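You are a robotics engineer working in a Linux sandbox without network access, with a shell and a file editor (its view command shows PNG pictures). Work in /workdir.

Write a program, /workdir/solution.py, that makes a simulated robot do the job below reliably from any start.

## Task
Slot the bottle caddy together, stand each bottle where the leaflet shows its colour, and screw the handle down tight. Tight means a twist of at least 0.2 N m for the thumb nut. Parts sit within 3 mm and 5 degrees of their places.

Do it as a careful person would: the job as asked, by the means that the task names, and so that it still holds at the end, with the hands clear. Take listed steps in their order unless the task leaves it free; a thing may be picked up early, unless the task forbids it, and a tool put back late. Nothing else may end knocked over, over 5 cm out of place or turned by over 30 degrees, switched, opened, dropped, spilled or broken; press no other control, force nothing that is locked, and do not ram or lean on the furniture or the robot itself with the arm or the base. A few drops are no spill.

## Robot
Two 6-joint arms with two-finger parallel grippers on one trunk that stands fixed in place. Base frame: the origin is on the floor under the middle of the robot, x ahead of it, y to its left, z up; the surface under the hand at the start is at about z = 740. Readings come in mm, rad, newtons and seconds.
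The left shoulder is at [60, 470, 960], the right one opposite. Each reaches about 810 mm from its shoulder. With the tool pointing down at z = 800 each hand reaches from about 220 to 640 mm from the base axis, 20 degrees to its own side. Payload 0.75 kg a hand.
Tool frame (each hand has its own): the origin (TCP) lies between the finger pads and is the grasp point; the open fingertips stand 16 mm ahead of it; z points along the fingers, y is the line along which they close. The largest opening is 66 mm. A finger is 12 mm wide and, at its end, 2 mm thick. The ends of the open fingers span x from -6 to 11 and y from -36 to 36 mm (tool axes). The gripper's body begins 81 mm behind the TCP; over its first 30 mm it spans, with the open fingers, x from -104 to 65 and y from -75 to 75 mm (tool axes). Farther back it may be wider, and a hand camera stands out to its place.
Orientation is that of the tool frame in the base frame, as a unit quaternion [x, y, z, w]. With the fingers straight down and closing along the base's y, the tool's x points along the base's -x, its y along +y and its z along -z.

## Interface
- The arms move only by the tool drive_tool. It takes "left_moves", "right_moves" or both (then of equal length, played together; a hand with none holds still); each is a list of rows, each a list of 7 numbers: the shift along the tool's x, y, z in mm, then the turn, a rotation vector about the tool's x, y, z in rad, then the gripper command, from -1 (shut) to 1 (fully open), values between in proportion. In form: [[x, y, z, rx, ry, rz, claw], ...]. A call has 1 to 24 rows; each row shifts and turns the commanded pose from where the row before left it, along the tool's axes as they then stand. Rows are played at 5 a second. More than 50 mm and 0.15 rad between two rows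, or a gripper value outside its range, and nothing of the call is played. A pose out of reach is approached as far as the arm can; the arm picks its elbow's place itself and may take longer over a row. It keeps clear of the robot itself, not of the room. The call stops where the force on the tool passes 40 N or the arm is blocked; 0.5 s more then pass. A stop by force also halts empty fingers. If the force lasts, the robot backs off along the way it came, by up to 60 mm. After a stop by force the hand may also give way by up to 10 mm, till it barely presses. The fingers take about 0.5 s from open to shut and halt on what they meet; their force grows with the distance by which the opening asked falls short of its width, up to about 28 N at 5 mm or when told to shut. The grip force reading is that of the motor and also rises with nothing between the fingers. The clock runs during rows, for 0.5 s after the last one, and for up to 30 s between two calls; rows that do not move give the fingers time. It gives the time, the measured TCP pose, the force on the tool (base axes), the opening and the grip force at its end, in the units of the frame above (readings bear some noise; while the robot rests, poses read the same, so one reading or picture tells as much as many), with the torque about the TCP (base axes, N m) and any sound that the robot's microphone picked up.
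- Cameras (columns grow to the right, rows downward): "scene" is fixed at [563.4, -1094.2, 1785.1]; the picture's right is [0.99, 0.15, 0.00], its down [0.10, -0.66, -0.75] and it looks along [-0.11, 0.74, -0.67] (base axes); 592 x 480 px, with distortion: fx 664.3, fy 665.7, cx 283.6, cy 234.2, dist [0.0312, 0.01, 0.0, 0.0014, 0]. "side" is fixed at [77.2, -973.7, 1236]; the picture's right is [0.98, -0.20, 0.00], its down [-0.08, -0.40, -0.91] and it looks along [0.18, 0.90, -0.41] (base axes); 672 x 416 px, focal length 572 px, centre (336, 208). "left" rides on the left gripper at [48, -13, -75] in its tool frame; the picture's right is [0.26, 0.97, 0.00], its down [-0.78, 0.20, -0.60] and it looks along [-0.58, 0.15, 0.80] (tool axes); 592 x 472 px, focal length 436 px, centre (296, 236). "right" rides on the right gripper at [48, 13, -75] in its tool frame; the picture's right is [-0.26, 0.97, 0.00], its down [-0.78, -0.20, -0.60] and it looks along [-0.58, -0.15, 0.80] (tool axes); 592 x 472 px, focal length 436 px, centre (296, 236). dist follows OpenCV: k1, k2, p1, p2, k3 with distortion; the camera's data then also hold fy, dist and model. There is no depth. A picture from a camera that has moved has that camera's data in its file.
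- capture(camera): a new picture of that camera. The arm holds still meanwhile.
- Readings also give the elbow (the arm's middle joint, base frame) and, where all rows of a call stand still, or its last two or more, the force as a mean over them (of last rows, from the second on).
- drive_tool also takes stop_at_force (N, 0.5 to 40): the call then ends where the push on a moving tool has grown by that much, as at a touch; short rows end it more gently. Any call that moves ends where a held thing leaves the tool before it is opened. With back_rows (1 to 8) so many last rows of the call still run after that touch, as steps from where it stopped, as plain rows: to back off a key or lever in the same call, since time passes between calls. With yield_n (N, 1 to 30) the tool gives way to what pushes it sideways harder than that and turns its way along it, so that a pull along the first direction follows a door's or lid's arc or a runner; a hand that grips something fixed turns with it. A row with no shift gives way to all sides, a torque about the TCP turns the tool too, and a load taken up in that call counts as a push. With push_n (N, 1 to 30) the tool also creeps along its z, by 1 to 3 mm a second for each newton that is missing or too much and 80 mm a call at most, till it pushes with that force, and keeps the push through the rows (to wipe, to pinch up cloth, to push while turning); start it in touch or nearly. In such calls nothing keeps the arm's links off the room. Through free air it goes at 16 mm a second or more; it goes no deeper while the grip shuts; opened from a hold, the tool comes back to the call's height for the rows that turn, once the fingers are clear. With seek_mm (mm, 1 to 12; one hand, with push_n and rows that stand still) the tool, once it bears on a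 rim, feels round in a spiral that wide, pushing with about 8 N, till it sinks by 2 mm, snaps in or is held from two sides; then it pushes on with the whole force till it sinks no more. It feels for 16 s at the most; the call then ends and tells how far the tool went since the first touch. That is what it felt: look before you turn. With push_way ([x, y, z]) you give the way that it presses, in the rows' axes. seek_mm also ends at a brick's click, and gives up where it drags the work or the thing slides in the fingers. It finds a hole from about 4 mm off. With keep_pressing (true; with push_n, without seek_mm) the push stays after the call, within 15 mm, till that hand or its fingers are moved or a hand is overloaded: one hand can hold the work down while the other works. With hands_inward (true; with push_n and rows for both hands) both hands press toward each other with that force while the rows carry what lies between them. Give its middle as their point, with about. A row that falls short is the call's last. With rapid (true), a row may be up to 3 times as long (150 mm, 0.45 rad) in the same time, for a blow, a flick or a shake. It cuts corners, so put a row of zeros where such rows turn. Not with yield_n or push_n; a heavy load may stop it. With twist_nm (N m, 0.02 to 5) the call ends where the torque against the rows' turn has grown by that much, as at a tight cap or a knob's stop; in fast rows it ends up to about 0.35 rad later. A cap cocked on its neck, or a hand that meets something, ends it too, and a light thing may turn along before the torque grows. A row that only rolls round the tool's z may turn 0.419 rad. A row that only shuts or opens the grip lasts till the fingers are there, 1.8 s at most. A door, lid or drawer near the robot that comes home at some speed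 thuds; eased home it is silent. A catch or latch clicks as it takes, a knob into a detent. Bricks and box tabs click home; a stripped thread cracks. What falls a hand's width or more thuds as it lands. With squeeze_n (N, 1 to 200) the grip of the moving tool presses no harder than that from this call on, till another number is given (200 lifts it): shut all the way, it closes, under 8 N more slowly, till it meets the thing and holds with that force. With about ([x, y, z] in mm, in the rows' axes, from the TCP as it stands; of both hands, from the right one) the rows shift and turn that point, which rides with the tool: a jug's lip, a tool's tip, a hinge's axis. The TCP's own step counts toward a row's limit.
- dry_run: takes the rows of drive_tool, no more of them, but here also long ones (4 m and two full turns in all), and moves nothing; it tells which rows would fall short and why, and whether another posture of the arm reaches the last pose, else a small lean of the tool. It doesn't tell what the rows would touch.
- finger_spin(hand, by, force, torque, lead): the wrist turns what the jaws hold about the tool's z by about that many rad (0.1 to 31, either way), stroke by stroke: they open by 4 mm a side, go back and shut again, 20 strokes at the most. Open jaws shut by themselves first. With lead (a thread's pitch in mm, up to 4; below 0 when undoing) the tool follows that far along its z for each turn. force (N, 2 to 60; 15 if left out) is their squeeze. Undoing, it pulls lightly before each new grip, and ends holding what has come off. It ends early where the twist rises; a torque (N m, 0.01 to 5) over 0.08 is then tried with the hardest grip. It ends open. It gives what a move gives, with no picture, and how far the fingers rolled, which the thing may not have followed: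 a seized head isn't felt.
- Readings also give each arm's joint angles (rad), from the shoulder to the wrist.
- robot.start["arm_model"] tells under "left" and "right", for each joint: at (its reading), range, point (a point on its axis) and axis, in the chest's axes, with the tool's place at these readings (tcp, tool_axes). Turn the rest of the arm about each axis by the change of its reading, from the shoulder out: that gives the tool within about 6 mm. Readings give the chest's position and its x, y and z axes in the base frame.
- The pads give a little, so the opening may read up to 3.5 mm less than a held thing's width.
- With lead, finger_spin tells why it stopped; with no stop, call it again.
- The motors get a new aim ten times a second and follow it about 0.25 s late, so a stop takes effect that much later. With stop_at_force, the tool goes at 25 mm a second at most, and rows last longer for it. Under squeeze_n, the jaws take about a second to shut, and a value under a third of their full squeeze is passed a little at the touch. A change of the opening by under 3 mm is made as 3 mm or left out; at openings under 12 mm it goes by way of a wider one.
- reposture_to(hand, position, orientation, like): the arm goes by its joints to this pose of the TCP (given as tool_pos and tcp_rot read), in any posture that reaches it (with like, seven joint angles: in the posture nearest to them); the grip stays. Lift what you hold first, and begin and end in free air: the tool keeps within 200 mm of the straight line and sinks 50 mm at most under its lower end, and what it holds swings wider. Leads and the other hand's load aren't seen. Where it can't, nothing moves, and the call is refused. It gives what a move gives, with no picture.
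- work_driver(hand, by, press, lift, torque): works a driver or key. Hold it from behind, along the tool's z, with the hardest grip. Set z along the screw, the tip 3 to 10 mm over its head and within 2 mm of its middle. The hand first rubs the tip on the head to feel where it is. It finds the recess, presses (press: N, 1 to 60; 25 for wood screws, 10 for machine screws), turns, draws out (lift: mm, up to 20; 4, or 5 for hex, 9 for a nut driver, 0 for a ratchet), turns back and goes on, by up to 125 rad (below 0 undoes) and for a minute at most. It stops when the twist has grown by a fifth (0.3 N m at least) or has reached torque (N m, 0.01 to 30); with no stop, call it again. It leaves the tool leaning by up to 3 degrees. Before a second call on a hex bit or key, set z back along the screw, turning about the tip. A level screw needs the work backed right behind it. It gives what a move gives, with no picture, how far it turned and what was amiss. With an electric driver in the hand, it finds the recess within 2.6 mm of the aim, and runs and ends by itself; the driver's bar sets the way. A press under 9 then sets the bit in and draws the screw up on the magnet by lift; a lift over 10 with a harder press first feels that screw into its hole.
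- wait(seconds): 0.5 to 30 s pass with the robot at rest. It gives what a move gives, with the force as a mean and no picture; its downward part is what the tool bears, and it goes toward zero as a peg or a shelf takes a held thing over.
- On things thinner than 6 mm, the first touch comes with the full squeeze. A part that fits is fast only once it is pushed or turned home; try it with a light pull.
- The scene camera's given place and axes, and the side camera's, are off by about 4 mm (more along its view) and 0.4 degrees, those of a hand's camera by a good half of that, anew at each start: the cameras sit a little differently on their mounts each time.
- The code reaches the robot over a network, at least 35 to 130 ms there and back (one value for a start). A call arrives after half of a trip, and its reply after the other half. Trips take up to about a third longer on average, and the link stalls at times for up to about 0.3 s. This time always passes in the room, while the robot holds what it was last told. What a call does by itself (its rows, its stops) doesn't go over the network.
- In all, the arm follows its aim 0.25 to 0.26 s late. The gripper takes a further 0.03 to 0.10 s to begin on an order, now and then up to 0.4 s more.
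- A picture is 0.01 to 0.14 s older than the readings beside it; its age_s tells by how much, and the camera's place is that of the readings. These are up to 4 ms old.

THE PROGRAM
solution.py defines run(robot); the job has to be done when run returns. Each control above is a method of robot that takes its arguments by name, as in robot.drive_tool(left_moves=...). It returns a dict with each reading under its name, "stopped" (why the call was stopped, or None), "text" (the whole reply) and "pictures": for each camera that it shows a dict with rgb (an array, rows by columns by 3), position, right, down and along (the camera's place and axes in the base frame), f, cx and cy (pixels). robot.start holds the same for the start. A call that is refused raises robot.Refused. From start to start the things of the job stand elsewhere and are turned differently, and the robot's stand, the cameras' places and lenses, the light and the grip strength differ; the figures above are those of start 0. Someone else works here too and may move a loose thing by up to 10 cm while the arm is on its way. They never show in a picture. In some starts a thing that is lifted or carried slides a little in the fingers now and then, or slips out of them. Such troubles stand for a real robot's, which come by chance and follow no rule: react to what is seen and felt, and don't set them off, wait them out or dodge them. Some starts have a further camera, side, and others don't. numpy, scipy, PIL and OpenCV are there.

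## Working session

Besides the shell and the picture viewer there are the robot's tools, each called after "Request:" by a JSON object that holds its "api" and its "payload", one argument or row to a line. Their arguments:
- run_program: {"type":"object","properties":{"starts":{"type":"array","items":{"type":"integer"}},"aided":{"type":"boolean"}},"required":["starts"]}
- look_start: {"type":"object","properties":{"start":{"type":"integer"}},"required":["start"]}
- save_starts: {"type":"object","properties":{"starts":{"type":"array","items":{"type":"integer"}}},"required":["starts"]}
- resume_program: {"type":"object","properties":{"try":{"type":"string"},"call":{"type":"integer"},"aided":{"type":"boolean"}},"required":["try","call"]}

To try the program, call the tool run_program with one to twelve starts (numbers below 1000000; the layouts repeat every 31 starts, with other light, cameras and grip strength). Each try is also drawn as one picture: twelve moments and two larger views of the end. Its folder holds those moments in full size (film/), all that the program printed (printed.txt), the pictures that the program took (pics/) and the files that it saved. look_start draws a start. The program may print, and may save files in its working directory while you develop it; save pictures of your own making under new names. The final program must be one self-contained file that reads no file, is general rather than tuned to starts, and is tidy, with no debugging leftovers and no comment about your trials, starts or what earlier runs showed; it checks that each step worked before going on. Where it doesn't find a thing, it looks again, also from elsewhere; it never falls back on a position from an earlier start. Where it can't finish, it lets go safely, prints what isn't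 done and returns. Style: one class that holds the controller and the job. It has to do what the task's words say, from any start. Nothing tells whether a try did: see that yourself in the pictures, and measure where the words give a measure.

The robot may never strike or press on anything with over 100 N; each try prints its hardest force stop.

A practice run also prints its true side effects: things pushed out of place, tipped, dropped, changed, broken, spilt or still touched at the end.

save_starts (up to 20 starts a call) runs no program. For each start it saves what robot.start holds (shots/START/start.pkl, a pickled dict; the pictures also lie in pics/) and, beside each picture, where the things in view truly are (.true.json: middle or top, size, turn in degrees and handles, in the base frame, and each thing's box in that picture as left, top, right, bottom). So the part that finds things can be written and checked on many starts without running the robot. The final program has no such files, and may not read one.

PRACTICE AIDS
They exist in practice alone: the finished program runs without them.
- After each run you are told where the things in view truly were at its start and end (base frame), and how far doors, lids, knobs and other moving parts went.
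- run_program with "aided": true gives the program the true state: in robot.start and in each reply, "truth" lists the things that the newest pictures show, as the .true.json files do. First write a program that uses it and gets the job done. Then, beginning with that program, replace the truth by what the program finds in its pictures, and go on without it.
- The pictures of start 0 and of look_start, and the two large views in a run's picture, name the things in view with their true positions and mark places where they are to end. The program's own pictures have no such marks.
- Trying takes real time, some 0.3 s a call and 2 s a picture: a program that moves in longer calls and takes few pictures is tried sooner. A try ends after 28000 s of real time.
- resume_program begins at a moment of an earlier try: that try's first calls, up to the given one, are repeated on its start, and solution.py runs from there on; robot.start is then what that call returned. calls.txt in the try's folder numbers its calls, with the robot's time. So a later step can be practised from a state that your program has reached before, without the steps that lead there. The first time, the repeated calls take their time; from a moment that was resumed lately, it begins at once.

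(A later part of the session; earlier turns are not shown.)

```bash
cd /workdir; cat src/g_choosing.py; cat dev/dbg.py dev/res.py dev/m_res.py dev/m_n.py dev/brief.sh dev/t3.py
```

```text
    # ------------------------------------------------------------ choosing grips and places

    def make_seats(self):
        """The places in the caddy, in the leaflet's order."""
        cells = [pose(x, y, FLOOR) for y in (CELL / 2, -CELL / 2) for x in (-CELL, 0, CELL)]
        places = {"middle": [pose(z=FLOOR)], "side": [pose(0, side * CELL, FLOOR) for side in (-1, 1)],
                  "cross": [pose(side * CELL / 2, 0, FLOOR, np.pi / 2) for side in (-1, 1)],
                  **{kind: [cell for cell, shown in zip(cells, self.cells) if shown == paint]
                     for kind, paint in BOTTLES.items()},
                  "handle": [pose(z=WALL_TOP)],
                  "nut": [pose(end * STUD_X, 0, THREAD_TOP) for end in (-1, 1)]}
        seats, parts = [], [(self.frame.shape, np.eye(4), 0)]
        for kind in places:
            for local in places[kind]:
                how, others = HANDLING[kind], parts + [(shape_of(kind), at, 0) for at in places[kind] if at is not local]
                seat = seat_for(kind, self.frame, local, how.entry, how.stops)
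                seat.costs = np.where(grips(kind).rough[:, None], np.inf, seat.costs + crampedness(kind, local, others))
                seats.append(seat)
            parts += [(shape_of(kind), at, 0) for at in places[kind]]
        return seats

    def loose(self, *kinds):
        return [thing for thing in self.known(*kinds) if all(seat.thing is not thing for seat in self.seats)]

    def ease(self, kind, places, seat=None):
        """The least cost, for each hand and grip, of taking a thing from some poses or of seating it there."""
        rise, costs = (seat.entry, seat.costs) if seat else (HANDLING[kind].lift, 0)
        return np.stack([(efforts(self.arms[hand].root, kind, places, rise, seat is not None) + costs).min(2)
                         for hand in HANDS], 1)

    def stance(self, hand, kind, tool, leaving, free, obstacles, limit):
        """What it costs, up to limit, to be at a tool pose, at one with the fingers free, and at some with the thing."""
        how, root = HANDLING[kind], self.arms[hand].root
        stages = [(tool, how.opening), (free, how.opening), *((at, how.width) for at in leaving)]
        postures = [inverse(root, at) for at, _ in stages]
        wrists = np.array([tool, stages[-1][0]]) @ [0, 0, -HAND, 1]
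        cost, gap = strain(root, wrists[:, :3]).sum() + max(map(awkwardness, postures)), 25
        cost += sum(4 for side, snag in self.snags if side == hand and stride(snag, tool) < 100)
        for q, (_, width) in zip(postures, stages):
            if cost + tightness(gap) < limit:
                gap = self.room(hand, q, obstacles, gap, width)
        return cost + tightness(gap)

    def ways(self, hand, thing, grip, seat, limit, since=None, spare=0.0):
        """The costs, under limit, and turns in which to take a thing or to put it in a seat, the best first.

        Those are left out that cost more than spare over the best; rolling the wrist from the pose since costs too.
        """
        at, root, kind = self.where(seat or thing), self.arms[hand].root, thing.kind
        ways, turns, obstacles = [], grips(kind).turns, self.obstacles([thing])
        tools = at @ turns @ grip
        extras = np.full(len(tools), overload(root, kind, at, seat is not None))
        if not seat and extras[0]:
            extras += tightness(clearance([(thing.shape, place) for place in lifting(root, kind, at)[1:]], obstacles, 25))
        if since is not None:
            extras += [0.15 * (inverse(root, tool)[5] - inverse(root, since)[5]) ** 2 for tool in tools]
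        bounds = extras + strain(root, (tools @ [0, 0, -HAND, 1])[:, :3])
        for index in np.argsort(bounds):
            if bounds[index] < limit:
                tool = tools[index]
                if seat:
                    leaving, free = [raised(tool, seat.entry / 2), raised(tool, seat.entry)], raised(tool, RETREAT)
                else:
                    leaving, free = lifting(root, kind, tool), tool @ pose(z=-HANDLING[kind].back)
                cost = extras[index] + self.stance(hand, kind, tool, leaving, free, obstacles, limit - extras[index])
                if cost < limit:
                    ways.append((cost, turns[index]))
                    limit = min(limit, cost - 0.1 + spare)
        return sorted(ways, key=lambda way: way[0])

    def choose(self, things, seat, limit=30.0):
        """The best thing, hand and grip for a seat, or None."""
        kind, best, options = seat.kind, None, []
        costs, there = grips(kind).costs, self.ease(kind, self.where(seat), seat)[0]
        for thing in things:
            bounds = there + self.ease(kind, self.where(thing))[0]
            options += [(bound, thing, *index) for index, bound in np.ndenumerate(bounds)]
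        for bound, thing, side, index in sorted(options, key=lambda option: option[0]):
            hand, grip = HANDS[side], grips(kind).tools[index]
            for taking, turn in self.ways(hand, thing, grip, None, limit - there[side, index])[:1] if bound < limit else ():
                since = self.where(thing) @ turn @ grip
                for setting, _ in self.ways(hand, thing, grip, seat, limit - costs[index] - taking, since)[:1]:
                    limit = costs[index] + taking + setting
                    best = SimpleNamespace(thing=thing, hand=hand, grip=turn @ grip, cost=limit)
        return best

    def overhang(self, points):
        """How far points lie outside the area that is surely table."""
        return (points[..., :2] @ self.table[:, :2].T + self.table[:, 2]).max(-1)

    def spots(self, thing, keep_out):
        """Free places on the table for a thing, and what their crowding and distance cost."""
        at = self.where(thing)
        places = (np.arange(200, 720, 20)[:, None] + 1j * np.arange(-600, 600, 20)).ravel()
        places = level_poses(places, np.full(len(places), np.exp(1j * heading(at))))
        feet = thing.shape.corners @ pose(yaw=heading(at))[:3, :3].T + places[:, None, :3, 3]
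        places = places[self.overhang(feet).max(1) < 0]
        obstacles = self.obstacles([thing]) + keep_out
        gaps = np.array([clearance([(thing.shape, place)], obstacles, 80) for place in places])
        costs = ((80 - gaps) / 25) ** 2 + norm(places[:, :3, 3] - at[:3, 3], axis=1) / 250
        places, costs = list(places[gaps > 15]), list(costs[gaps > 15])
        if thing.kind == "nut" and not self.open_seats("handle"):
            places += [self.where(self.frame) @ pose(x, 0, WALL_TOP + HANDLE_HEIGHT) for x in range(-70, 71, 35)]
            costs += [6.0] * 5
        return np.array(places), np.array(costs)

    def choose_spot(self, thing, seats, keep_out=()):
        """A free place to which a thing can be taken, and from there best to one of some seats."""
        kind, (places, costs) = thing.kind, self.spots(thing, list(keep_out))
        taking = np.array([[min((cost for cost, _ in self.ways(hand, thing, grip, None, 25)), default=np.inf)
                            for grip in grips(kind).tools] for hand in HANDS])
        spot = spot_for(kind, None, None)
        if len(places) and taking.min() < np.inf:
            onward = [self.ease(kind, places) + self.ease(kind, self.where(seat), seat) for seat in seats]
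            costs += (self.ease(kind, places, spot) + taking).min((1, 2)) + np.min(onward, (0, 2, 3)).clip(0, 40)
            for _ in range(12):
                spot.local = places[costs.argmin()]
                plan = self.choose([thing], spot)
                if plan:
                    return plan, spot
                costs[norm(places[:, :3, 3] - spot.local[:3, 3], axis=1) < 30] += 100
        return None, None

    def workplace_costs(self, frames):
        """What the rest of the job would cost with the frame at each of some poses."""
        total = 0
        for kind in HANDLING:
            seats, things = self.open_seats(kind), self.loose(kind)
            if seats:
                there = np.array([self.ease(kind, frames @ seat.local, seat) for seat in seats])
                here = self.ease(kind, [self.where(thing) for thing in things])
                here -= here.min((1, 2), keepdims=True)
                costs = (there + here[:, None, None]).min((3, 4))
                if kind not in BOARDS:
                    costs = np.minimum(costs, 6 + there.min((2, 3)))
                total += np.min([costs[order, range(len(seats))].sum(0)
                                 for order in permutations(range(len(things)), len(seats))], 0)
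        return total

    def berth_gaps(self, things, frames):
        """The distance from some things to the frame at each of some poses."""
        points = np.vstack([carry(self.where(thing), thing.shape.feelers[::4]) for thing in things])
        local = (points[points[:, 2] < TABLE + 200, :2] - frames[..., None, :2, 3]) @ frames[..., :2, :2]
        return norm((np.abs(local) - [117, 82]).clip(0), axis=-1).min(-1)

    def brink_costs(self, frames):
        feet = np.c_[box(-100, 100, -65, 65, 0, 0)[:4], np.ones(4)]
        return self.overhang(feet @ frames.swapaxes(-1, -2)).max(-1).clip(0)

    def site_costs(self, frames):
        """What it costs to leave the frame at each of some poses."""
        fixed = self.berth_gaps(self.loose("stand", "leaflet", *BOARDS), frames)
        costs = self.workplace_costs(frames) + self.brink_costs(frames) + ((50 - fixed).clip(0) / 12) ** 2
        for thing in self.loose(*ROUND, "handle"):
            costs += (6 if thing.kind == "handle" else 1.5) * (self.berth_gaps([thing], frames) < ELBOW_ROOM)
        return costs

    def drag_costs(self, paths, ends):
        """What it costs to drag the frame along each of some paths by the given end."""
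        walls = np.where(ends[:, None, None] > 0, wall(1), wall(-1))
        costs = (self.ease("frame", paths[:, 0] @ walls) + self.ease("frame", paths[:, -1] @ walls)) / 2
        costs = 3 + (costs + grips("frame").costs / 2).min((1, 2)) + self.brink_costs(paths[:, 1:]).max(1)
        for things in (self.loose("stand", "leaflet", *BOARDS), *zip(self.loose(*ROUND, "handle"))):
            gaps = self.berth_gaps(things, paths[:, ::2])
            lack = (np.minimum(gaps[:, 0] - 3, 25) - gaps.min(1)).clip(0)
            costs += np.minimum(2 * lack, 1.5 if things[0].kind in ROUND else 6 if len(things) == 1 else 100)
        return costs

    def drag_plans(self):
        """Series of up to four drags, each an end and a path, that leave the frame in a better place."""
        places, ways = np.meshgrid(np.arange(300, 580, 20)[:, None] + 1j * np.arange(-120, 200, 20),
                                   np.exp(1j * np.arange(0, 180, 15) * DEG))
        goals = level_poses(places.ravel(), ways.ravel())
        worth = self.site_costs(goals)
        goals, worth = goals[np.argsort(worth)[:60]], np.sort(worth)[:60]
        pulls = np.outer((25, 50, 85, 130, 180), np.exp(1j * np.arange(0, 360, 20) * DEG)).ravel()
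        ends, pulls = np.repeat((-1, 1), len(pulls)), np.tile(pulls, 2)
        start = pose(*self.where(self.frame)[:2, 3], TABLE, heading(self.where(self.frame)))
        beam, plans, stay = [(0.0, start, [])], [], self.site_costs(start[None])[0]
        for _ in range(4):
            options = []
            for spent, frame, drags in beam:
                paths = dragged(np.tile(frame, (len(ends), 1, 1)), ends, pulls)
                costs = spent + np.abs(pulls) / 100 + self.drag_costs(paths, ends)
                off, turned = (paths[:, -1, None] - goals)[..., :2, 3], (paths[:, -1, None, :2, 0] * goals[:, :2, 1]).sum(2)
                hopes = costs + (worth + norm(off, axis=2) / 15 + 12 * np.abs(np.arcsin(turned.clip(-1, 1)))).min(1)
                options += [(hopes[k], costs[k], [*drags, (ends[k], paths[k])]) for k in np.argsort(hopes)[:40]]
            options.sort(key=lambda option: option[0])
            totals = self.site_costs(np.array([drags[-1][1][-1] for _, _, drags in options]))
            plans += [(total + spent, drags) for total, (_, spent, drags) in zip(totals, options) if total + spent < stay - 3]
            beam = [(spent, drags[-1][1][-1], drags) for _, spent, drags in options[:12] if spent + worth[0] < stay - 6]
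            if not beam:
                break
        return [drags for _, drags in sorted(plans, key=lambda plan: plan[0])]

    def choose_drag(self, end, path, but):
        """The best hand and grip, in the frame's own axes, for a drag, or None."""
        best, limit, obstacles = None, 25.0, self.obstacles([self.frame, *but])
        for hand, turn, index in product(HANDS, grips("frame").turns, np.argsort(grips("frame").costs)):
            grip, cost = wall(end) @ turn @ grips("frame").tools[index], grips("frame").costs[index]
            for at in path[::4]:
                free = at @ grip @ pose(z=-HANDLING["frame"].back)
                cost += self.stance(hand, "frame", at @ grip, [], free, obstacles, 2 * (limit - cost)) / 2
            if cost < limit:
                best, limit = (hand, grip), cost
        return best
import pickle, io, time, zlib, base64, traceback
np.set_printoptions(precision=1, suppress=True, linewidth=200, legacy='1.25')
KINDS = ("frame", "stand", "leaflet", *BOARDS, *BOTTLES, "handle", "nut")
class Pk(pickle.Pickler):
    def persistent_id(s, o):
        if isinstance(o, SimpleNamespace) and hasattr(o, 'planes'): return [k for k in KINDS if shape_of(k) is o][0]
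class Un(pickle.Unpickler):
    def persistent_load(s, k): return shape_of(k)
def freeze(c):
    b = io.BytesIO(); d = {k: v for k, v in vars(c).items() if k in ('rng', 'covariance', 'arms', 'things', 'frame', 'stand', 'leaflet', 'cells', 'table', 'seats', 'snags', 'venture')}
    d['reading'] = {k: v for k, v in c.reading.items() if k not in ('pictures', 'arm_model', 'truth')}
    Pk(b).dump(d); return zlib.compress(b.getvalue())
def thaw(c, b): vars(c).update(Un(io.BytesIO(zlib.decompress(b))).load())
class Spy:
    def __init__(s, robot):
        s.robot, s.start, s.Refused, s.n, s.out, s.pic, s.truth = robot, robot.start, robot.Refused, 0, open('log.txt', 'w'), None, None
    def say(s, *a): print(f'[{s.n}]', *a, file=s.out, flush=True)
    def __getattr__(s, name):
        def call(**k):
            r = getattr(s.robot, name)(**k); s.n += 1
            if name == 'capture': s.pic = r['pictures'][k['camera']]; s.truth = r.get('truth')
            else:
                h = k.get('hand') or ('left' if 'left_moves' in k else 'right')
                extra = [l for l in r['text'].split('\n') if not l.startswith(('left_', 'right_', 't:', 'chest', 'left joints', 'right joints', 'stops so', 'stopped in'))]
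                s.say('   ', name[:6], h[0], len(k.get(h + '_moves', [])), {a: b for a, b in k.items() if a not in ('left_moves', 'right_moves', 'hand', 'position', 'orientation', 'like')} or '',
                      f"t{r['t']:.0f}", np.array(r[h + '_tool_pos']), 'F', np.array(r[h + '_contact_force']), 'Mz', r[h + '_moment'][2], 'w', r[h + '_width'], 'STOP ' + str(r['stopped']) if r['stopped'] else '', ' | '.join(extra)[:400])
< truncated lines 234-303 >
...CA/IbRfMSt6K6K3kPS6apoU3tksdufNZDjlPu+z9LQdOHDDUBEQUbJm1Svfd6h7LPzLctf4p58ZGAv2T4NNXL2hB6CKHDwR/m0Lem1PkGup3Il4OoVdPIr3IHjUrNQW7Kfy7YUqb/Tb/xiaVLlX4d6vB9/qPSoZcrUa65TmPON3vxq/ndR4OCWvD27u6N51T1Ubj3ma0versR3SvDnvWSFUik4zKmaloKZL0fjiHUUmkWKYs8VvNygNIXrOdQZZQO85iaf/+3tUeZLQ+eNlG2W3Ff/y6B2ezT+Xp5vbvsv4jmZeASt3XbwPI/cb23ToStdgL2Zt2VvoGSGbNeNXrw1vQfevrst9atIKRaLnLIwS9frvCL88mHPEw46upS0UC0VdRzkNb9A3wjOptzrUTjshYs5vPMEHvKk97Vh5tDLqgZFK7uPm4/nE6PT6liSbsqUa2LRnY0/qkG6fNzpByDG7DB2+fCJW7rI2WxDxz2DHQj3AWKo6u8nyCrN12PTFbvxQJ5nqul1G2slgm9sVGjiZrhEFV8jTtsnb86+pTPlfTepBBGzRe7LbhAovTytLr3yWTgnAgFk1hqxAXFTl7jtJeUk9PT+cb4ff9jy4Z4f4oTToyQV11MsHEolkfsnRw+cNMr0mXmy5924cPn172iKE3GzfNiQqRW/oWQQd4ik/reaKbrRWP3q26i09XUMhfqx9AyPjOD60QSsQvXD1H651qgEZIyEqsrHmDxwuI9cQ35ODpJv2FTp/68EyurDV7w48s7OXQeO13tbKxjouMprJzs3T+g4o0vmR0zeaXwziVtoldSEgLknu6tSifYxq58Fqi5YhiJ3LnUk/hJcZe5HzVvvxru2BFcra0+wObSWWxru1j2rg4o/qGyMTtSHCAWlV6jTt+mLNTvLjVAkeBQMbeyx4I2zf2fRS9u4g291nu/wObz9PVbXwTPhL7lgfxeSTyu2KgsnK23BenjdcbzfyMo6nsbZyt4/R8CN7r6WBnT3ALzdlIab9Bl8dee/6nr6yymN47lYQsoQoYL1BUQNyphAXeHNiMUIkM9nQ8zcUPR6Xmxk6dw8ssEyydefy+58heb357j6XC4h4N8OKFotJPDNZJ49L3PGo8c2lxTpR9UNdnJ66450nxRVVW/L4e3fmyZ0Lfc2NvNL89r6ij4cbGrcilol7zCt4+5Ah7SsZzl27EhGJ7du6SbsRjc+TkvX2TyFsnwNWxc/Yt2pv9kRt3hFIlFx+rxg/0yRwfru/GRfZ35ajZteEZrNWfpt03oQd2+Suo9fQjkee2lDTceIKnxd0NlUwoxZmnrmC7UqXQK3TLtNPotuI6XMLJ4YzteMljJvqVd3qQG++GLoiFLywU2lv9UQpPLaXNnIlu5utcdl0uLQOHQtxsbHsccRbySHnWO5tRIZdc6qelD7B+1R1fvhH0lsRZMpZRr0AQvc8f4tcEFtdOP4sn6CN+G3xkg6lX4IyrLdJn7KWn7zFL7Tm2oIpm7/hHKaS5LjLg4VGNq9RQPuqs6sbpVCYi7PzacHGdi1sz5TeiYxRs5WQf+xG66PLsYt0nuGe7L9aHl+KNu2rLppaIo7YjpuMb7+sjJTu0g5wF2nFh0ffLBNN7EBV+86tDLxYW/+w9/n3o85sJbElp6mStRd8Dm33AH+UkJvbgG0XaVuREecybSKX3eNqesm+Gym/wtSxrRjlCAlAmzjXTlze04jEUJdFHqbrw+OvtlRPHWxETIcpy/jrj4vbUNqW39l24Rgcdj0HsKbwkYQNHUX0Xnhkw7eunvTDEsQ+NtD88fxUoyRw3DvVpRTqeTfH3v+pFwo5mfXqd0o08+az+dtqwGxk9zhA/EjqJPF/NcGbChFgFjs5vbzOvwrE2LmtEvyHR7uplMyQYS70nkOGOR24SY1o7ZI4HA7kHdxVtcDL2wWtLrNHZ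JJ78Ayo0J0AR5dzARQpo3+2d00YGZ0/YnyeELZ9oGm97B1c7r7jdhJj1I3bJRFM5ObhaEyihrSeBBRKkl72lO4HrdBpE07hbetoQgFovmtrZzerfYsGP98zSOZV0MCsNv4BjDH5jA7jZAap9jM4oYqun93D6qxf64bIEIJxHPB0/Hwwl6B330zNr+yiFuyu3+FfUb0BPKimxcdHJIOonPA69ZUYRcCU4c6buNdmtdgoXjFjQeybQWzcCYkdF07g4eHkRCC6Bv1J52VjOZIHK3o2QPUJJ/CbzSvYdhPx6WxLyb99lP2pg/17PvvuPMnlY3//siFMZUiyTamYcMoBsuBo04XxfBsmVPH/Pr80HPfKlhpFwHk9c/fzcKEEv4QNnYkW4Bu6Y5GLFsz4I1fER876Yp4lj+qeo1T6vwM+UZZ+dyaTls8CR/GULy6T9QJT9oC6Z/ZCe/affZ2ctITu0zjaWts4zfL3L/uvPM8QY0iscEDuTgEbDDSMPSfM43B63x19SDkWJ5xGoB6+fTRi1K1UOnCfBRJdc4FubP0MahAxReTlYE9yxy5GWnIyMkCH7tj/OUc9KXoTAcPEN8ZcCjau248KfTQ1UuWRwmZD4IsaUStxzWpnD7PF2RNf3zWg/QW/KhKZDf4cbIr/6yzZPagM0e3X64hw7GVww1vvLNRM3ZENA+elBwiui2S2steSZ6C/niJSdju85IGRg+I8z4OBd4jPjE46JNccdfNvAvrLI7JBQbURpRXmlkugrZPApQlbxqhVT1AivmqHyVO/NUsJCDPCluq/bjMi3FQc0n6c8HaqNM23wFzsYYoCI+xhozugF0DXrGKUvW1AGoqkJ9d5zf5yu7kz9cHMn1CQeXRpdsghCfLAiVDGvfxMK+HXJZ3PQBG0lbT/rhxDI+azsRRT2ZNhFFE8TjxnQn12ftfIA0V+5uXCZasPs+U/9yPnM+lxNMrLZ+08yoj+7/nfZmS2Z72F0JpD8zlU3wve7YEeNRk55EN4zHuYddLXfYDkSIvDEr9dPGz+x+mr3++wG5J3LuKVY5XJ8ZcmbjZ0EPQONJwHPrnsj797vUhMe1i+mThJkQry08cdcW9d0E877Di962EF4z6wVtP68n/4Ljmr4puX8JOGBx8ChM6KB+sgJ/88NbxR34/kdglL2h+uRSsczd/zO6uO7ygrfz9Qg7TGql4tHXPCRG5fO67RoFB9POfXWUnQ3otmnrPnqswuy4XbnVUKNRD4uXlEQWiy4oAw4chGSqqvryE0Qjjwzf3hn0v7/qXM6ChIyP9cz9QhBlICH1tbO38Oo6sK8U8Sk59xMGPUHl4YjyBTwfYZ9q0RQQzwfcRRJVqjA6fPrDj8rkEeWRecbDhH0Ro1Z7oZFuyKjTvukq9zLkYKA3R1tWoa4o5nEjuqjroho88jSGSeoSHESm7AS+yveqbog72TeeXXfFOGBkzy7K7bZ6SJonCigfWSKNykPao2GvUJYpph2lUfo4oVuuMXEjHcmn9EfsrXCmUIviNQMNyFbL/IP5xSaImvOlotWO1ghii8TDD4T9BAJzuJEo7/XOzmhd6YtzDv/9fzPvGi+83/2vnm9bfsMpbLydPPymnE2/YU529iua3G86bvxVIGj/eOEMjbx1OzNDzTH9XqYi5feQlHySBsfwrvEV+hKL76UuhtPF7a7Tj+sgJwMfX3PPq8L15coSgstUECOHmPoEQw2R1ZKtGjMvPuHEjeZI83+krPpL8jZ7o3vvjyDsU+mO9eKtRoge/NuUcjqKeH293uZF1U9RjqWPM+ofG+AD++4I9lK0GOJfcq6TcAXZz6opOG0UhMdPvbcV6NPEZEM2j52W8AX+fRabcs7gt7xO4doUpn+XmdTIjqbRhbhcoq7OkPjlSHEY6N4x/iiCST3/BI9oxPk6Ae7EZXVObRojM+KKrodbOjPrguE9RncFXiPmJ1vpQj69gkxiBgqWM00jbSd0K8YukaFsi2+IlF3lRn92XXGxiuEFDUjghfEnPfafEDCCoT79yLjyIGVvZZH11Gg12+uLXVBGNGfXf+77Pxd+fq7ynneemcKfXXBla55WYIJtaMbXhjUs+4Dwdf0gk1Llidb4CIudlND02gxr6iMGuE8vudCSne6pxse13TleVqSBd6SuNFp6MoLRLCES+VzlgVet/0R/jDWAhkIddo1EyBXbf+weafBf6HS4Ql71o4RHjjy7v16LtrdyAcmuWRnU2s8vkSw7FR4M3KBZrGBthQhqqxAtgwQ9E66POyPWeeCS2pdvEHDtg1lfCjJvnSLNRJjEc1apeOCvAreJDZTEB9CRzX3ZS6MKP9T6f5/rnQWM9TK3tKVSK0CZyveT5rcy6YKt9ykuIgnMm2KCpsiEIqDDkq33h/AYxM5Wg4I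HES/urP15E0N4AoBeQ0HyS7iTpVFeygOGSFbXzT4Tj44iG67cUJhj7EhsnbkDPqMMQDZzL4mvIrgtpwF5NQ+An+1yW37Hb8JTW7PmRyFLyhHFeEfzWZarGf4VgV738wBZcxPnysf2YRcWfY4rZYsFGXZyKlWTpYB/LycU2eoVhjTqF+JuDUeZBG3i+Wje3F7ZkCSypFNuGqFqz3hPKIxuZNyRi9bdvCk75K/miPnmZe018HbezZLxxeUpS9XfG1nmMhnqq7T2seLse1CXBQvmW2RK1XGvl2Zfqj4IOU9JP0uZpOZs3EG+Fs91uPJo9uRG/sfJFqkuxSnCthLE/Tx05b3qQjn8XNGEpkzseoDBfDK+csvyXMmS3aEZuhsls4uKEsnLhoIzzTXMpzvZqUyNmCULOsKKJMt8cS1NTXMNofQRao09/vEN4GVjEFlM6VvsZGS5dyoFS5kqpyf5wGK6z8DKdpkSyRB5wVF/KgVInSxunem0ztlmd3S7OV/NUt+hLAfPotfC3M6vsnFLd++vUVY3loK+ef34U4NsqqeTToIheNJ9hTOQ6i+tfY9wnnkEfm63CmCnmUS37l2bCueMbqf+R21NyrZc1gPW7EWuZDZxhR3fBsyQd+2deZNnjsH1DtX/Hp2fgNf3/Pxs/Tfsqnumqk0PO+qZM+4XAAa189sJVukgKenTOqIW3qhwpraRfJiPiCqmGbHNEFPXbaeP3KRKSI7JPmVUpm7eL/cOnfyRQqI5Y0hZsJ5XFKsEczoMZZOMdQv8HXMoteK7+ily6RLFh43D3zRwwbKRmhgtuHRgiyjUI5flz6CVH5vIVChMTYzTQY29GfX542pQYQCPD7rCAurqvvXajTvO1GN55mffNzS3Y+3fo128slEkYRLoddTTEPQALvI7a+7+5HM9YdavQh63iuCMs7mmiChJ+nbqJb7ow/0ajdzFW7HI86EGuXv3YzIYMmRMwV5ZfzIees/0YX5G0c4vhBHsDzhfGCmsSK5bInSc4tK7MAHc0oPCnOkXO+gsoKNB1oqufzc4LsrWIHZCtOZ+qtKu3d6A2KJ5GxK8o6xsSpeSqZH501hjveelLi5HrHEByRP1M/wsId+iyfzFxhqfusIjpnz05j/oh8cJpTf2Vk/WFh8SyK7dnumQtlcvfCJzv4eeBJ7MC0PrEOeyH9y5Dl4EI2vv2Sy4iqG+VgGX57Rk6+ONhHx0ETsOte9HCS3L5bWS4zIAetwKdZXamIemrjbQzGTGb3jlHrxLX+5K/sIIWRTuvrM9Ms7NiwoP3uqdk7PPB/UrNS85H4dPE2mdj3HwIesCfZby9a8H1379dsxzdYsrKpLeeQLQY9LuK4scNwSMT2QoHjymmUxOBeYtI+BD89dvOgF4Tx+qzp2aEbv4PB988d/OT8nCK+nYfb1LCw7q7tHN89kJyr10fTnmxfAxT0h8U0PdJAa28yHz647o2qO27kvZZqAY1yUeTN6LC8FA8Td1uH+FEM+qeL7UdqH554T9PFIykBhwnlk4ts42YzeyuTQ/XF/DlFt7DsJjaRRQjvjq/0UgfXYODt/Hx6Lptrr7GMTF02zn3DGbV9cNKWnjXWcY89Mveie+fOe8Mcmmtrbcq/zv5sVxKJLOUv2Z9oxcOTEjDiSsiss+lqAR1gxpzv7SAiB/k3wy6UXdV7EwzZpgFUrDhdv7E4L9fvSjxdlGEbWMlQjvad1Dq+K2YV+yWSSPP5pAG+pozihYnATb9R/J9wq4YrKfPjE2kwIe85MMptjCOEtccQSsUMd0BjNDQdmwp7JNYO8UML5AzE5aiH2YcWPns+O9EwFE0d0jqhuYasLKS7PQjZqSbzATd9b9KpF9iMcGoKKK80Di9HBZRnDeaW4smVD37ZLA/ipntp3GUscirO7XeIDCXa7D7FtmQm7OM1mo1vSVsXBJ+/kX0jqwt1ObeC6TJAVK1PyjQz10GsRllHIrjY88tGLXiGlXjypb29Llz4noRVW/OTAiWpkEUg9MmPnU3ZDQ9yrA8VMCkcXJSR1IZ40XveSCHbQZUWmu9YfLp7thJ8Z1Pv9UCapX/AnzV7oD3/sLz/8Zp4LwXP1zp+b+S2s23023GLfw624brLucd1Nuoozc4bm7R+k+OFQREMHoTQ1PTBOv2IUgfJN9qkInbN0KJRz9X9ViktQbr0j+gWB8tZqrWIuPQYUyr9q/2dy92Y3e1Y1ThTKXRha7ec8iECZtthS1v8eLQrlr9onIZCjMuHPb4IcaRzkP+pRBsXEf4Ln6v26R/kRPcpCd/Mf+hM/9KeZ3gjmXLCsUnAUESDKPr3zR7nynyDdTu/uBmJPEK/HL3Xktb+R/Crsm59Iwnnuecs5HmNRMWflRi8S5Xx688nv6bH4PJsegkxkp35DEz5O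8rueQzcDbpUv+mW7f1bOTc/n4bVVr20aEYlzQMw2qpHUNQ7lXH8M0OfPVHvIR5KHI/b1xu9ajB4jyl9Nzw9/Xf4/8Vdigv8+f3VkoPiDcbt/46nTObMSemgr0WOhh0KPhSU2n8dCTz32Fz31e3oIkhQZiR4L9Yb+Sx47Nz08RA+FHvtnPTXoL3sq9VxP1V+Qp9KaLZYXTY1dSzQ4Z5WRdcXE88jv9f7lF/z7wz/jqUbEyLpBV0538R9EViXorxaUJDOk8jglWlEYRLcEhfJXy/M/LUsl0gJNPXlRKP/X6ZkrvZtFboYH8aBQVh+hkt/sLESS/+v0/UwKqnE/SRBYgooRpVBwkUyMwTKS/G+n5xqHzAmkbCmaQZT/7ecb0PAlxFQuRY2J8lfv/xFfbP4j8QUm6L8WXxzF5kfCfyLLP5FlXgkjiuA/kYXs740senMjS/h/gWPDyPN3RJYLs737G3UVZqZvztuvyzMbXIppyMiaVS7ytS0lQ1c4eOkPvJtG5CNfO79q+4JsYJRRDF86hux/0Og+HP0aYXj8lqzztjsp7fB4O/G6IlEf3q9EtNdJtA/P3944LPJQ8jMSWmDaRtP9DiGTnL68NSN53rLLWDl73ZWon0K8H9rDBJeYSqZRot0UbQ+EGmjQ4uXJXvd0KFALp/q4u2vHkP6Mcxx9Pe0I7JqeKzuI102J+vD+T0R7eUT7bIWSoESOGiW78vp8RhU5ulbTx71n3ShyK/eIqkVN17z204jXof5Y8uz90J73Ckmagi30aDcyzPc6lAUNr39Lt0WPFZ0kWz3QaUaHriO/a1lAMY5k527217k/Qupah8fwOtSH978m2oP2q7+8uRilwYj6r2xU/pJMh9IN2vO5B1OhEim0WPHzr0jkdt8UKb1Rkn14LEy8DvU9iPdDe1o69DFCnbzorV3KHFenOdEk1kBViTBe1Lllc1wishjdn8eevtuBCe3vrDDZYUGD3huKtuiyo0FrTM6vvy9BQ7ruSNSnQ3I4XwfzkeypedBz77vNgUrpcU8XtbCTJNur4FPOL9jQCWoTkfKlDOgn64Nce79SoXDIAR7D61B/rh1iHTrY/HXPuLz3CnQzT8fgAWMhlEojbMNI/TLU+XyTe4wRL6r2kqNyMo8PtRMYfVv8lB9NLb5vfh3nRPcSr0+vm9WH9iLvUAplOK5AN/VT9aRv5kMtT1NtS3TmRo9cUuz9+J4X7d0ev0JllAutvN+f4uK3CM291itygpmdNFSSQzyG16H+YeL9zzsdmQxPL0GTBazK73ylQIuFXa+bitCg3jQ1N4faqVCqJ2vXfeWZRGS567/Ifh1GjnNIHZ5+8I7kl3HEY2Hi9dHHs/rw/qdEexlE+xtWfXG4d4sKdYxRdrX8QIkGKte8iasYQw41HO4j/zB//fIgXof6ZsT7oT3rtUc2X1SkRwub0z43DtCjJhuPvR/Po0e1GXcAll4alCX1VlOVMjnadpY+7dmHMZJ/thCP6YjXoT68H9qD9l1vmKoqYszofQ2+Jw/9F6GvybOO3m5kRIu7A22mxMjRZ0ERPsU9P/z/CfE4n3gd6uPE+6E9uhI741Ol/Oghsw9Mh0U5UG1j34klTRzoqTvRjrVL2FGdas3Aq5cZUB/Np/1Z8tQk/4THWsTrUB/eH0m0R0G0D/0KStdBnxK113zo15Snw1InONAn3rtXMOkyodFkeUziZ6hIx/C6I1F/rh0o66QZLjJGcaNP1xU16bsvQy/uy5WRHONCLxWydXgT8sudO8buxPLDP+ExvH6OqF9GvB/am+95UGaLIuqHRgVRXs59A15cS1EHt4BHeUPspGN4fb77fzuk+N8G7mLiP8Fz9f4scDtqzd8k+B1qz4eqECUhas736O1zUPX2HFSF9pXmsALFOaxgecXvWQE83j8PK4AsA/sJqqb9BFXPz0FVeD+0B+1DFC/4RVbQP4cV3JrDCn6GqhA1o+ag6hHiscAcVPWfg6pzWcGhBbKCrHlYgTfxfmjvZ6g6PA+qjhCPh3+CqnNZQQKRFbj+hBW8nMMK7In6bHNYwZ9FVXhcMQdV4f2lRFQlVlASK9CZwwrciai/dg4ryCGyAsefsIK5qOo6B1X9f4KqrnNQFd6/lmgP2ocoHkREdYjyKkTUPzqHFcBj2Z+wgrmomjcHVe8SUbNmDqrC45w5qJo3B1UXygpa5mEFLD9hBXR/E6o6z4OqbET7kX+SFej8hBXMfd5cOR+qLiEeZ/4EVaGEKI7Pwwq45rACrjmsAOrnzGEF86D28b8BtUlDViSU/f3x39/cXjBqH1viKst+dxCJuLhD8KbOrw/Wd9Ucrje+woxGUoMNAUHUqOWkQfS44DDCvYc1gmHLc6ShqNZn6v47JCmj7Zq+HNWC7Zv6XV3cvYsD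fX/QQFb8PBW6OuUDhseMIbnV5hoH6FuQ4KoT7PcuJ5OiRHPBfvOu8c8IWedUes1FDlSgbahEkGH+jr6M02Yh+Q950DTBbWQtskzooUtxffe9KdEva/QfjjOMIGrhbfTVNmNIb5ScsJU1y4LTrce39RplLjeqz/i65WznIlStLMHAXJ8FrS46ubw5jQrV9vfRqTs2gjh0rI7VxN/94PZYdaaR0xdE+v5ympXRzOizF1XlClt+3lG50mhZdUnUItQ+ocMzdy0DquFJ1jJdSI1efLqVW+Tcz2vlXMlpsHp70TdelDL7SNMLWi5U6738I0XjxajQqwu74glRcDmiHtF9hAq9FTkYqKQ6gdwmoqSzrdn1w6YsaD1bamNIGTtqVkvncrKfD03eytG3s3j+Wp0gqN3QmrAMXTs+NKAbyIt+vKT65OhKLtR7tbcsnf2vdyR/aq1UkxgVQN9sq6JIGeJDtV7e0Ihs5UM/7SjcKhHHhXoKHdPTtWBHU55yCV6KoyehZLyJgUl91b8+7zXFqgL9/BU/TYcotYxmXOhyVO0972YRI0H0TWgNHfWj5b+cfpZJv+jXFUJo3fUDmmEcy/8F5T3noHxavkDloZecC36O9Rld2dG1PKjw2OJ6fUI5M7y0N1k6zo4efnGVa/tXOvSFW9CYrMo3JGQJR4vyvT5S/RKy0ykjt/qEDPrkvjWSYkbLY7gKIo/zzPvcVI8NruSiBBa0492rMGZmdE3ke6dbVF8RQERxpSyORqfLNL9cPpHFx2z0HXnRNwI9VqYOXKifpjjFYBcnGlCwv/O8AzvKYXiEx3YtPSpcwWli8Owrcl8kyDKhfgSBx/D6kRebX00sYMi9nH1/N4cbD2q9PEel4hATCeUL73Agp2Xnz/980nYGlPYIoCeb9hpNS/KjATKWFHYMS9C5KF9BRHWVg0WHDngzo0G9ha+OxHKjzx5RnT7awE1C+W3Uj0QD9/0cNfmUhRdzredDNUYNeIsWcaJ7Xc/qmjf/esd0uZw4p2iQECrYXdX/8fO/PjeLiOLLiKgez5OdeIDz5/VnoTJJpcU41vKHvf8kahf//vj/UFv7z6KqwTyoeoSIqo1EVIWsYO/fzApazWdZwfifRFWdeVBVjYiq/kRUncsKvnb8GitImMMKaNbOsoKNRFbwq+UBUXUyaxZV1eegKh8RVW8TURWygrd/khUI/82sYC6qrp2Dqi5EVL1ORNVCIiuwn8MKthNZQepPWEE8kRXozGEFAX+SFUBUbSKi6twedQciqmrNaTv/XaxAk8gK2oisAPonSkTVjgWi6kUiqiYTUXUlEVVh21iGiKp/lhWsmocVdBBZgRuRFRT8RVStIqKqxRxUzf6TqApZwfufsAJeYnqNiagaRkTVujmoqv+LqKr3F1F1LiuIJrICz3na/n83qqbMQdVflT9jBblz2v7zoPbZ/wZqExP3P0Dt+ca1IUpC1FxoqUMJUXq+HniI8hD1IQtYqH3IMiBqw3HtEmIPNERJiJoQReezJ05E4S9EVP7ZuDYJ5YmoD1mAFpEV/Gp5QRQ8TOyBjmNm2o4+pkMhav7s/joiCh9e4Lg2FxHlIepDFgBZwa+mH6IgHNdO9b9Fd/IkFwpRc958E1EXts3h/X45azTIVy+etwceovxmIupDFgBZwa+mv5WIgrBtW31rw6MrQr/eVob3l3UnBkmxLSGh9tweeNjjvYGoD9vWkBUs9HnzjWv7EVESoiZsW0NUXah9iNqwbWxL7EGHKA/b0pAFzGenmsgiqHxnWcXPxrV9iSgJURO2rSGq/up7uUtE8TvEHnQzIsrDtvTP7j9FZBFzx7UF2oq5m2K40Otpr+6cTOUm9UBD1IaoCVEUouqvpt+eiOKRc1D4Z/dB1gD1TxLvh+mdqz/fODJEUYiqv5r+/5T8T6I2+vvj/0Nt7f80qs43rv1XWYExkRXMN649H6rq/SKqwh7yT3Nmu/n9SVbA1Pl7VvAzVNX6m1AVsoKgv8gKFjquDVFV629CVcgKEuawgrifsILkOazgNPF+HyIr+BmqQhRu+pOoCuXfxQo2zGEFc1HV+S+iKmyr/2xcez5WYPqLrADKAiKqwnFp8z+Jqgsd14aswP1vYgUQVcPn9Hj/7D4jIqpCfXj/FSKq/owVnPybWMF/S/7drGAe1A78n36s/l0kWaM/s/cDtVfNTiNfpsvyB9PIV8FvVKoJ4L6q9YLJoucUKEkKNXr7DNKQpIN1cmzBHSaSVJVjjblVwIEqE6Xaay9+OTdekly30rDoICctSb6NP3qvtJQB7SRKUXbdwvvLOEhysS8V9x6ElyTPdbgfjWolI0n58OVKWa3fECgj17JNrkqkRKFcXcnYfUufgSSFdnUf53bhRFcSZbvDl0M3IyhIsmQi3oE3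kJYkfW3Dj6ufZkXdiVKKcTW1RqAgSX4vlwFqkkw8KfU6VJ4OTSZKuyPVmUcj6VFHopSP24BUFbOSZI/AZHr8Pk70A1FquTzUSz1DQZIPwo8nX6GlIknNNazfnJsY0PVEuWfzdkPrZ4tQC6L8no6trCRp1rBaUHyEnSTTip39HizmJMna5/Xh+8a4SdKs+8ux4QNLUHOi/KiZ4MJ4nIUkGZe2crLeYCNJPp0ribYnFpNkwarTix4dFybJuemh8uc912XARJKtAZV50a5sJDnXXkIC1SHrnXwkGSfnyYR+ZifJkzFOhySucaBxRPml2ezu/gAu9CtR3raut8o4y0+S81Tkhr9ekYt3Ff+liuxu+wsVmbjaE2vYfJWYFrJvlJqMzKa1p2Eqiwwt7M6MuMrDgI6dFtJvFWNHRQ6ImErc5iI+d+HRNSxCu6Ll1mK0mGjPdo59eP1X7UoQ0wPTB+39qp1/5D/yH/mP/LvkfxI00N+f+M+DhmPa/H02f4gafzaqi82J6vOhxl9FpaPE9P2DGv/If+Q/8n8tf4saNtG0njaW1jN7zszsy0o7sx2Pu431zI5W3jZ+3nE7KCjJyLzVBBVUZKWVGGa2d93j7ebmvMfdzUtNcJecqoy0jJSgsoq0nJSgirystOxuoo6V+x5PN8J9u1YRNBSkBGWkVZVUpQRnjmSUZg7lFBSJulZurt6WVt57bN08rWxm71D8rkm4bZWstAJRzcXNxcYVWlSeMSEjO2tQmaixz8Ha215NUE5WWmX2hJ2ngzs0KyMtO3vS0c3B1VvQ0tXO2WYmC7KElMjOWFNQ+p5MQnYI98vKfTetpPT9QSpyMyeVlWGKbZz3uu2buZfwKMK9cqqy0oS8ycrJyErL7Gb4voHjb0tJQVFRWoVgT1V+pphUFVWl5UhapHIiPGU21/JKKrNSYVbKKqhA7X8pKQVpQlmukpsxSygpJaj3u6KSJxbSrCDZIhaWkqK0KvHM70tLhnh2TnER3o3s9+JSmUne9+KSkVZWkv8uFBW+l5Os0vfkKCvLw4fBApspqZm0yivIfC8xWVmFmRKbKVTB7w/yErScWRNT0FLQ28fTVdByr5uPt6C3vY3gTHGKeQn6C7rZzpQo4SGzeZaTI5Sllb2Nl7cgobAdvB3cXL+nUmY2u7PFrQpVLP2+Z4Lw0mVIiZfZLUW8QXbuCXh29+64aHLvOG00iHdmOOp8NPPvKsLMQpHaqKfg9+qljW6Lfkr4VWmjUePf/7GJZvptnfiujaf4v9O+tfiANjJAwbSpwFxRG/c75V3oGPRFG3luJj764LiZTTTHv1aP2ZtbZ2uyNv7y+/DYeW18zPb7zyaa8Td1ZVY5uy9M4K7BB23kMPGR8IxN9G+qDSFzik+/JzeadU7didNG7s0+J5r9X2rQ92cgw81C1Z0WGtpIS84qFmMqXm0y4k8bmZoezl9/uVIb79zB9v+W5Hvpk7v9K9uCxde5bIFSMEcj5SpIWMa5gWWAgWoHZUw6AjYvtYcPNXtB1NfUQIL8QLgPNOx7f4JdnNrDi5LRIM59bQwG7vuv9/rft06Jct9/zXXhqQPNQu77D31c+ft5TndqjzCWLAfWfUAI4mz3A4yw0P85E2oZD3L+gwT/vB2BoOBGxMP+LZB4AMYVUk4Ehn9AJSSQBdCz4xR4cPYIYWZKiJceRMms4TBUB/oNFBOOnUgx8CKr7udtpYtAhsKR2Usfh7jb/waltJ+33ff/iTO1r3k7Ee4UpCgogobRgVI/aBRMzIBGgR5p+RVintBNsXZtJh73/Z8hYQ6MSdRsC1YGd3UDjOHQ+x/sEGAqQeRhkFqwt6F3UCL0wRipKKZhqEOVxlCXmlpaqgcAvhRr0w==',270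)
def GO(c):
    for t in c.things: t.shape = shape_of(t.kind)
    for a in c.arms.values(): a.stick = np.zeros(6)
    for t in c.things: t.home = None
    old = c.seats; c.seats = c.make_seats()
    for a, b in zip(old, c.seats): b.thing = a.thing
    for kind in (*BOTTLES, 'handle', 'nut'):
        for _ in range(6):
            seats = c.open_seats(kind)
            if seats: c.fill(max(seats, key=lambda seat: c.where(seat)[0, 3]))

MAIN=GO
def GO(c):
    for t in c.things: t.shape = shape_of(t.kind)
    for a in c.arms.values(): a.stick = np.zeros(6)
    for t in c.things: t.home = None
    old = c.seats; c.seats = c.make_seats()
    for a, b in zip(old, c.seats): b.thing = a.thing
    for kind in (*BOTTLES, 'handle', 'nut'):
        for _ in range(6):
            seats = c.open_seats(kind)
            if seats: c.fill(max(seats, key=lambda seat: c.where(seat)[0, 3]))
W=150 bash /workdir/dev/lg.sh $1 ${2:-0} 9000 | grep -v "look#" | grep -v "\] [lr] .* w [0-9.]* $" | grep -v -- "-> True" | awk '/misfit/{printf "%s ", $0; next} {print ""; print}' | sed 's/\[[0-9]*\] misfit [a-z]* //g; s/ tilt /t/g' | grep -v '^$' | cut -c1-700 | head -${3:-300}
from lk import *
ims=[]
for a in sys.argv[1:]:
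    run,idx=a.split(':');r,L=looks(run)
    for i in eval(f'[{idx}]'):
        im=show(r,L[i])[1];cv2.putText(im,f"{i}{L[i]['hand'][0]}",(5,20),0,.7,(255,255,0),2);ims.append(im)
sheet(ims,3 if len(ims)>4 else 2)
```

```bash
cd /workdir; tail -n +26 dev/dbg.py | cut -c1-260; echo ------; cat dev/res.py | cut -c1-240; echo -----; cat dev/lk.py | cut -c1-220; cat dev/lg.sh; cat dev/ed.py
```

```text
                      f"t{r['t']:.0f}", np.array(r[h + '_tool_pos']), 'F', np.array(r[h + '_contact_force']), 'Mz', r[h + '_moment'][2], 'w', r[h + '_width'], 'STOP ' + str(r['stopped']) if r['stopped'] else '', ' | '.join(extra)[:400])
            return r
        return call
class Debug(Caddy):
    def __init__(s, robot):
        robot = Spy(robot)
        if RESUME: now = robot.start; robot.start = pickle.loads(base64.b64decode(RESUME[0])); robot.n = RESUME[2]
        Caddy.__init__(s, robot)
        if RESUME: thaw(s, base64.b64decode(RESUME[1])); s.reading = {**s.reading, **now}
        s.say = s.robot.say; s.looks = open('looks.pkl', 'wb'); s.count = 0; s.notes = []
        pickle.dump({k: v for k, v in robot.start.items() if k != 'pictures'} | {'pictures': {h: {**p, 'rgb': p['rgb'][:, :, :0]} for h, p in robot.start['pictures'].items() if h in HANDS}}, s.looks)
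    def drive(s, hand, aims, **k):
        q0 = s.joints(hand); ok = Caddy.drive(s, hand, aims, **k); a = s.arms[hand]
        with open('moves.pkl', 'ab') as f: pickle.dump(dict(call=s.robot.n, hand=hand, q0=q0, q=s.joints(hand), cmd=np.array([inverse(shoulder(hand), x) for x in aims]), goal=a.goal, way=a.way, lag=a.lag, held=a.held and a.held.kind, ok=ok, F=s.reading[hand + 
        return ok
    pushing = 'claw'
    def follow(s, hand, path, push=None, **k):
        s.pushing = push; r = Caddy.follow(s, hand, path, push, **k); s.pushing = 'claw'; return r
    def snap(s, hand):
        state = freeze(s); v = Caddy.snap(s, hand); p = s.robot.pic
        pickle.dump(dict(hand=hand, call=s.robot.n, state=state, truth=s.robot.truth, pic={**p, 'rgb': cv2.imencode('.png', p['rgb'])[1]}), s.looks); s.looks.flush()
        v.number = s.count; s.count += 1; return v
    def look(s, hand):
        before = {t.slot: s.where(t) for t in s.known()}; s.notes = []; v = Caddy.look(s, hand); held = [a.held for a in s.arms.values() if a.held]
        s.say(f'  look#{v.number} {hand[0]}', ' '.join(s.notes), '| moved', [f"{t.kind[:3]}{step_between(before[t.slot], s.where(t)) * IN_MM}" for t in s.known() if t.slot in before and (t in held or norm(step_between(before[t.slot], s.where(t)) * IN_MM) > 2.5
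    def compare(s, v, t, *a, **k):
        r = Caddy.compare(s, v, t, *a, **k)
        if r and (s.last is None or r.fit > s.last.fit): s.last = r
        return r
    last = None
    def study(s, v, t):
        s.last = None; ok = Caddy.study(s, v, t)
        if s.last and (s.last.count > 40 or ok): s.notes.append(f"{'' if ok else '!'}{t.kind[:3]}{100 * s.last.fit:.0f}/{100 * s.last.colour:.0f}")
        return ok
    def misfit(s, t, at):
        r = Caddy.misfit(s, t, at); s.say('  misfit', t.kind, f'h{at[2, 3] - 740:.0f}', np.array(r), f'tilt {tilt(s.where(t)) / DEG:.1f}'); return r
def traced(name):
    def method(s, *a, **k):
        def show(x):
            if hasattr(x, 'grip'): return f"{x.thing.kind}{x.thing.slot} {x.hand} lean{np.degrees(np.arcsin(np.clip(norm(x.grip[:2, 2]), 0, 1))):.0f} cost{x.cost:.0f} at{s.where(x.thing)[:2, 3]}"
            if hasattr(x, 'kind'): return f"{x.kind}{s.where(x)[:3, 3] if x.local is not None else ''}"
            return x if isinstance(x, str) else ''
        s.say(name.upper(), *map(show, a))
        if name in ('fill', 'park', 'drag', 'screw', 'deliver', 'make_workplace', 'centre'): open(f'state_{s.robot.n}_{name}.bin', 'wb').write(freeze(s))
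        try: r = getattr(Caddy, name)(s, *a, **k)
        except RuntimeError as e: s.say(name, 'RAISED', e); raise
        if r is not None: s.say(name, '->', r)
        return r
    if hasattr(Caddy, name): setattr(Debug, name, method)
for name in ('survey', 'fill', 'park', 'pick', 'deliver', 'drag', 'relocate', 'find', 'screw', 'make_workplace', 'centre', 'recover'): traced(name)
def run(robot):
    c = Debug(robot); t0 = time.process_time()
    try: MAIN(c)
    except Exception as e: t = '/'.join(f'{f.name}:{f.lineno}' for f in traceback.extract_tb(e.__traceback__)[2:] if f.name != 'method') + ' ' + repr(e); print(t); c.say(t)
    finally:
        open('state_end.bin', 'wb').write(freeze(c)); print('calls', c.robot.n, 'looks', c.count, 'cpu', round(time.process_time() - t0))
MAIN = lambda c: c.work()
RESUME = None
------
"""res.py run (lookindex|statefile) main.py|code : builds solution.py that resumes from a frozen state"""
import sys,glob,pickle,base64,zlib,subprocess,os
d=glob.glob(f'/workdir/runs/{sys.argv[1]}*')[0];f=open(d+'/looks.pkl','rb');start=pickle.load(f)
if sys.argv[2].isdigit():
    for i in range(int(sys.argv[2])+1): l=pickle.load(f)
    state,call=l['state'],l['call']-1
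else:
    n=glob.glob(d+f'/state_{sys.argv[2]}*')[0];state=open(n,'rb').read();call=int(os.path.basename(n).split('_')[1])
code=open(sys.argv[3]).read() if sys.argv[3].endswith('.py') else 'def GO(c):\n    '+sys.argv[3].replace('\\n','\n    ')
start.pop('truth',None)
open('/workdir/dev/m_res.py','w').write(f"RESUME=({base64.b64encode(pickle.dumps(start))!r},{base64.b64encode(state)!r},{call})\n{code}\nMAIN=GO\n")
subprocess.run(['python','/workdir/dev/mk.py','dbg.py','m_res.py']);print('resume',os.path.basename(d),'call',call)
-----
from off import *
exec(open('/workdir/dev/dbg.py').read());np.set_printoptions(precision=2)
class Stub:
    Refused=KeyError
    def capture(s,camera): return {'pictures':{camera:s.pic}}
def looks(run):
    f=open(glob.glob(f'/workdir/runs/{run}*/looks.pkl')[0],'rb');out=[]
    try:
        while 1: out.append(pickle.load(f))
    except (EOFError,pickle.UnpicklingError): pass
    r=Stub();r.start=out[0];return r,out[1:]
def at(r,l):
    c=Caddy(r);thaw(c,l['state'] if isinstance(l,dict) else open(l,'rb').read())
    if isinstance(l,dict): r.pic={**l['pic'],'rgb':cv2.imdecode(l['pic']['rgb'],1)}
    return c
def show(r,l,sc=1,learn=True):
    c=at(r,l);v=c.look(l['hand']) if learn else c.snap(l['hand']);v.rgb=r.pic['rgb']
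    return c,draw(v,[x for x in (c.compare(v,t) for t in c.known() if t.kind!='leaflet') if x],sc)
# lg.sh run [from-call [lines]]
awk -v f=${2:-0} '{n=substr($1,2)+0} n>=f' /workdir/runs/$1*/log.txt | sed 's/ \+/ /g; s/drive_ //; s/\[ /[/g' | cut -c1-${W:-230} | head -${3:-200}
import os
os.chdir('/workdir')
A,B,C,D,E,F,G,H=sorted('src/'+f for f in os.listdir('src') if f.endswith('.py'))
def sub(f,a,b,n=1):
    s=open(f).read();assert a in s,(f,a);open(f,'w').write(s.replace(a,b,n))
def between(f,a,b,new):
    s=open(f).read();i=s.index(a);j=s.index(b,i) if b else len(s);open(f,'w').write(s[:i]+new+s[j:])
```

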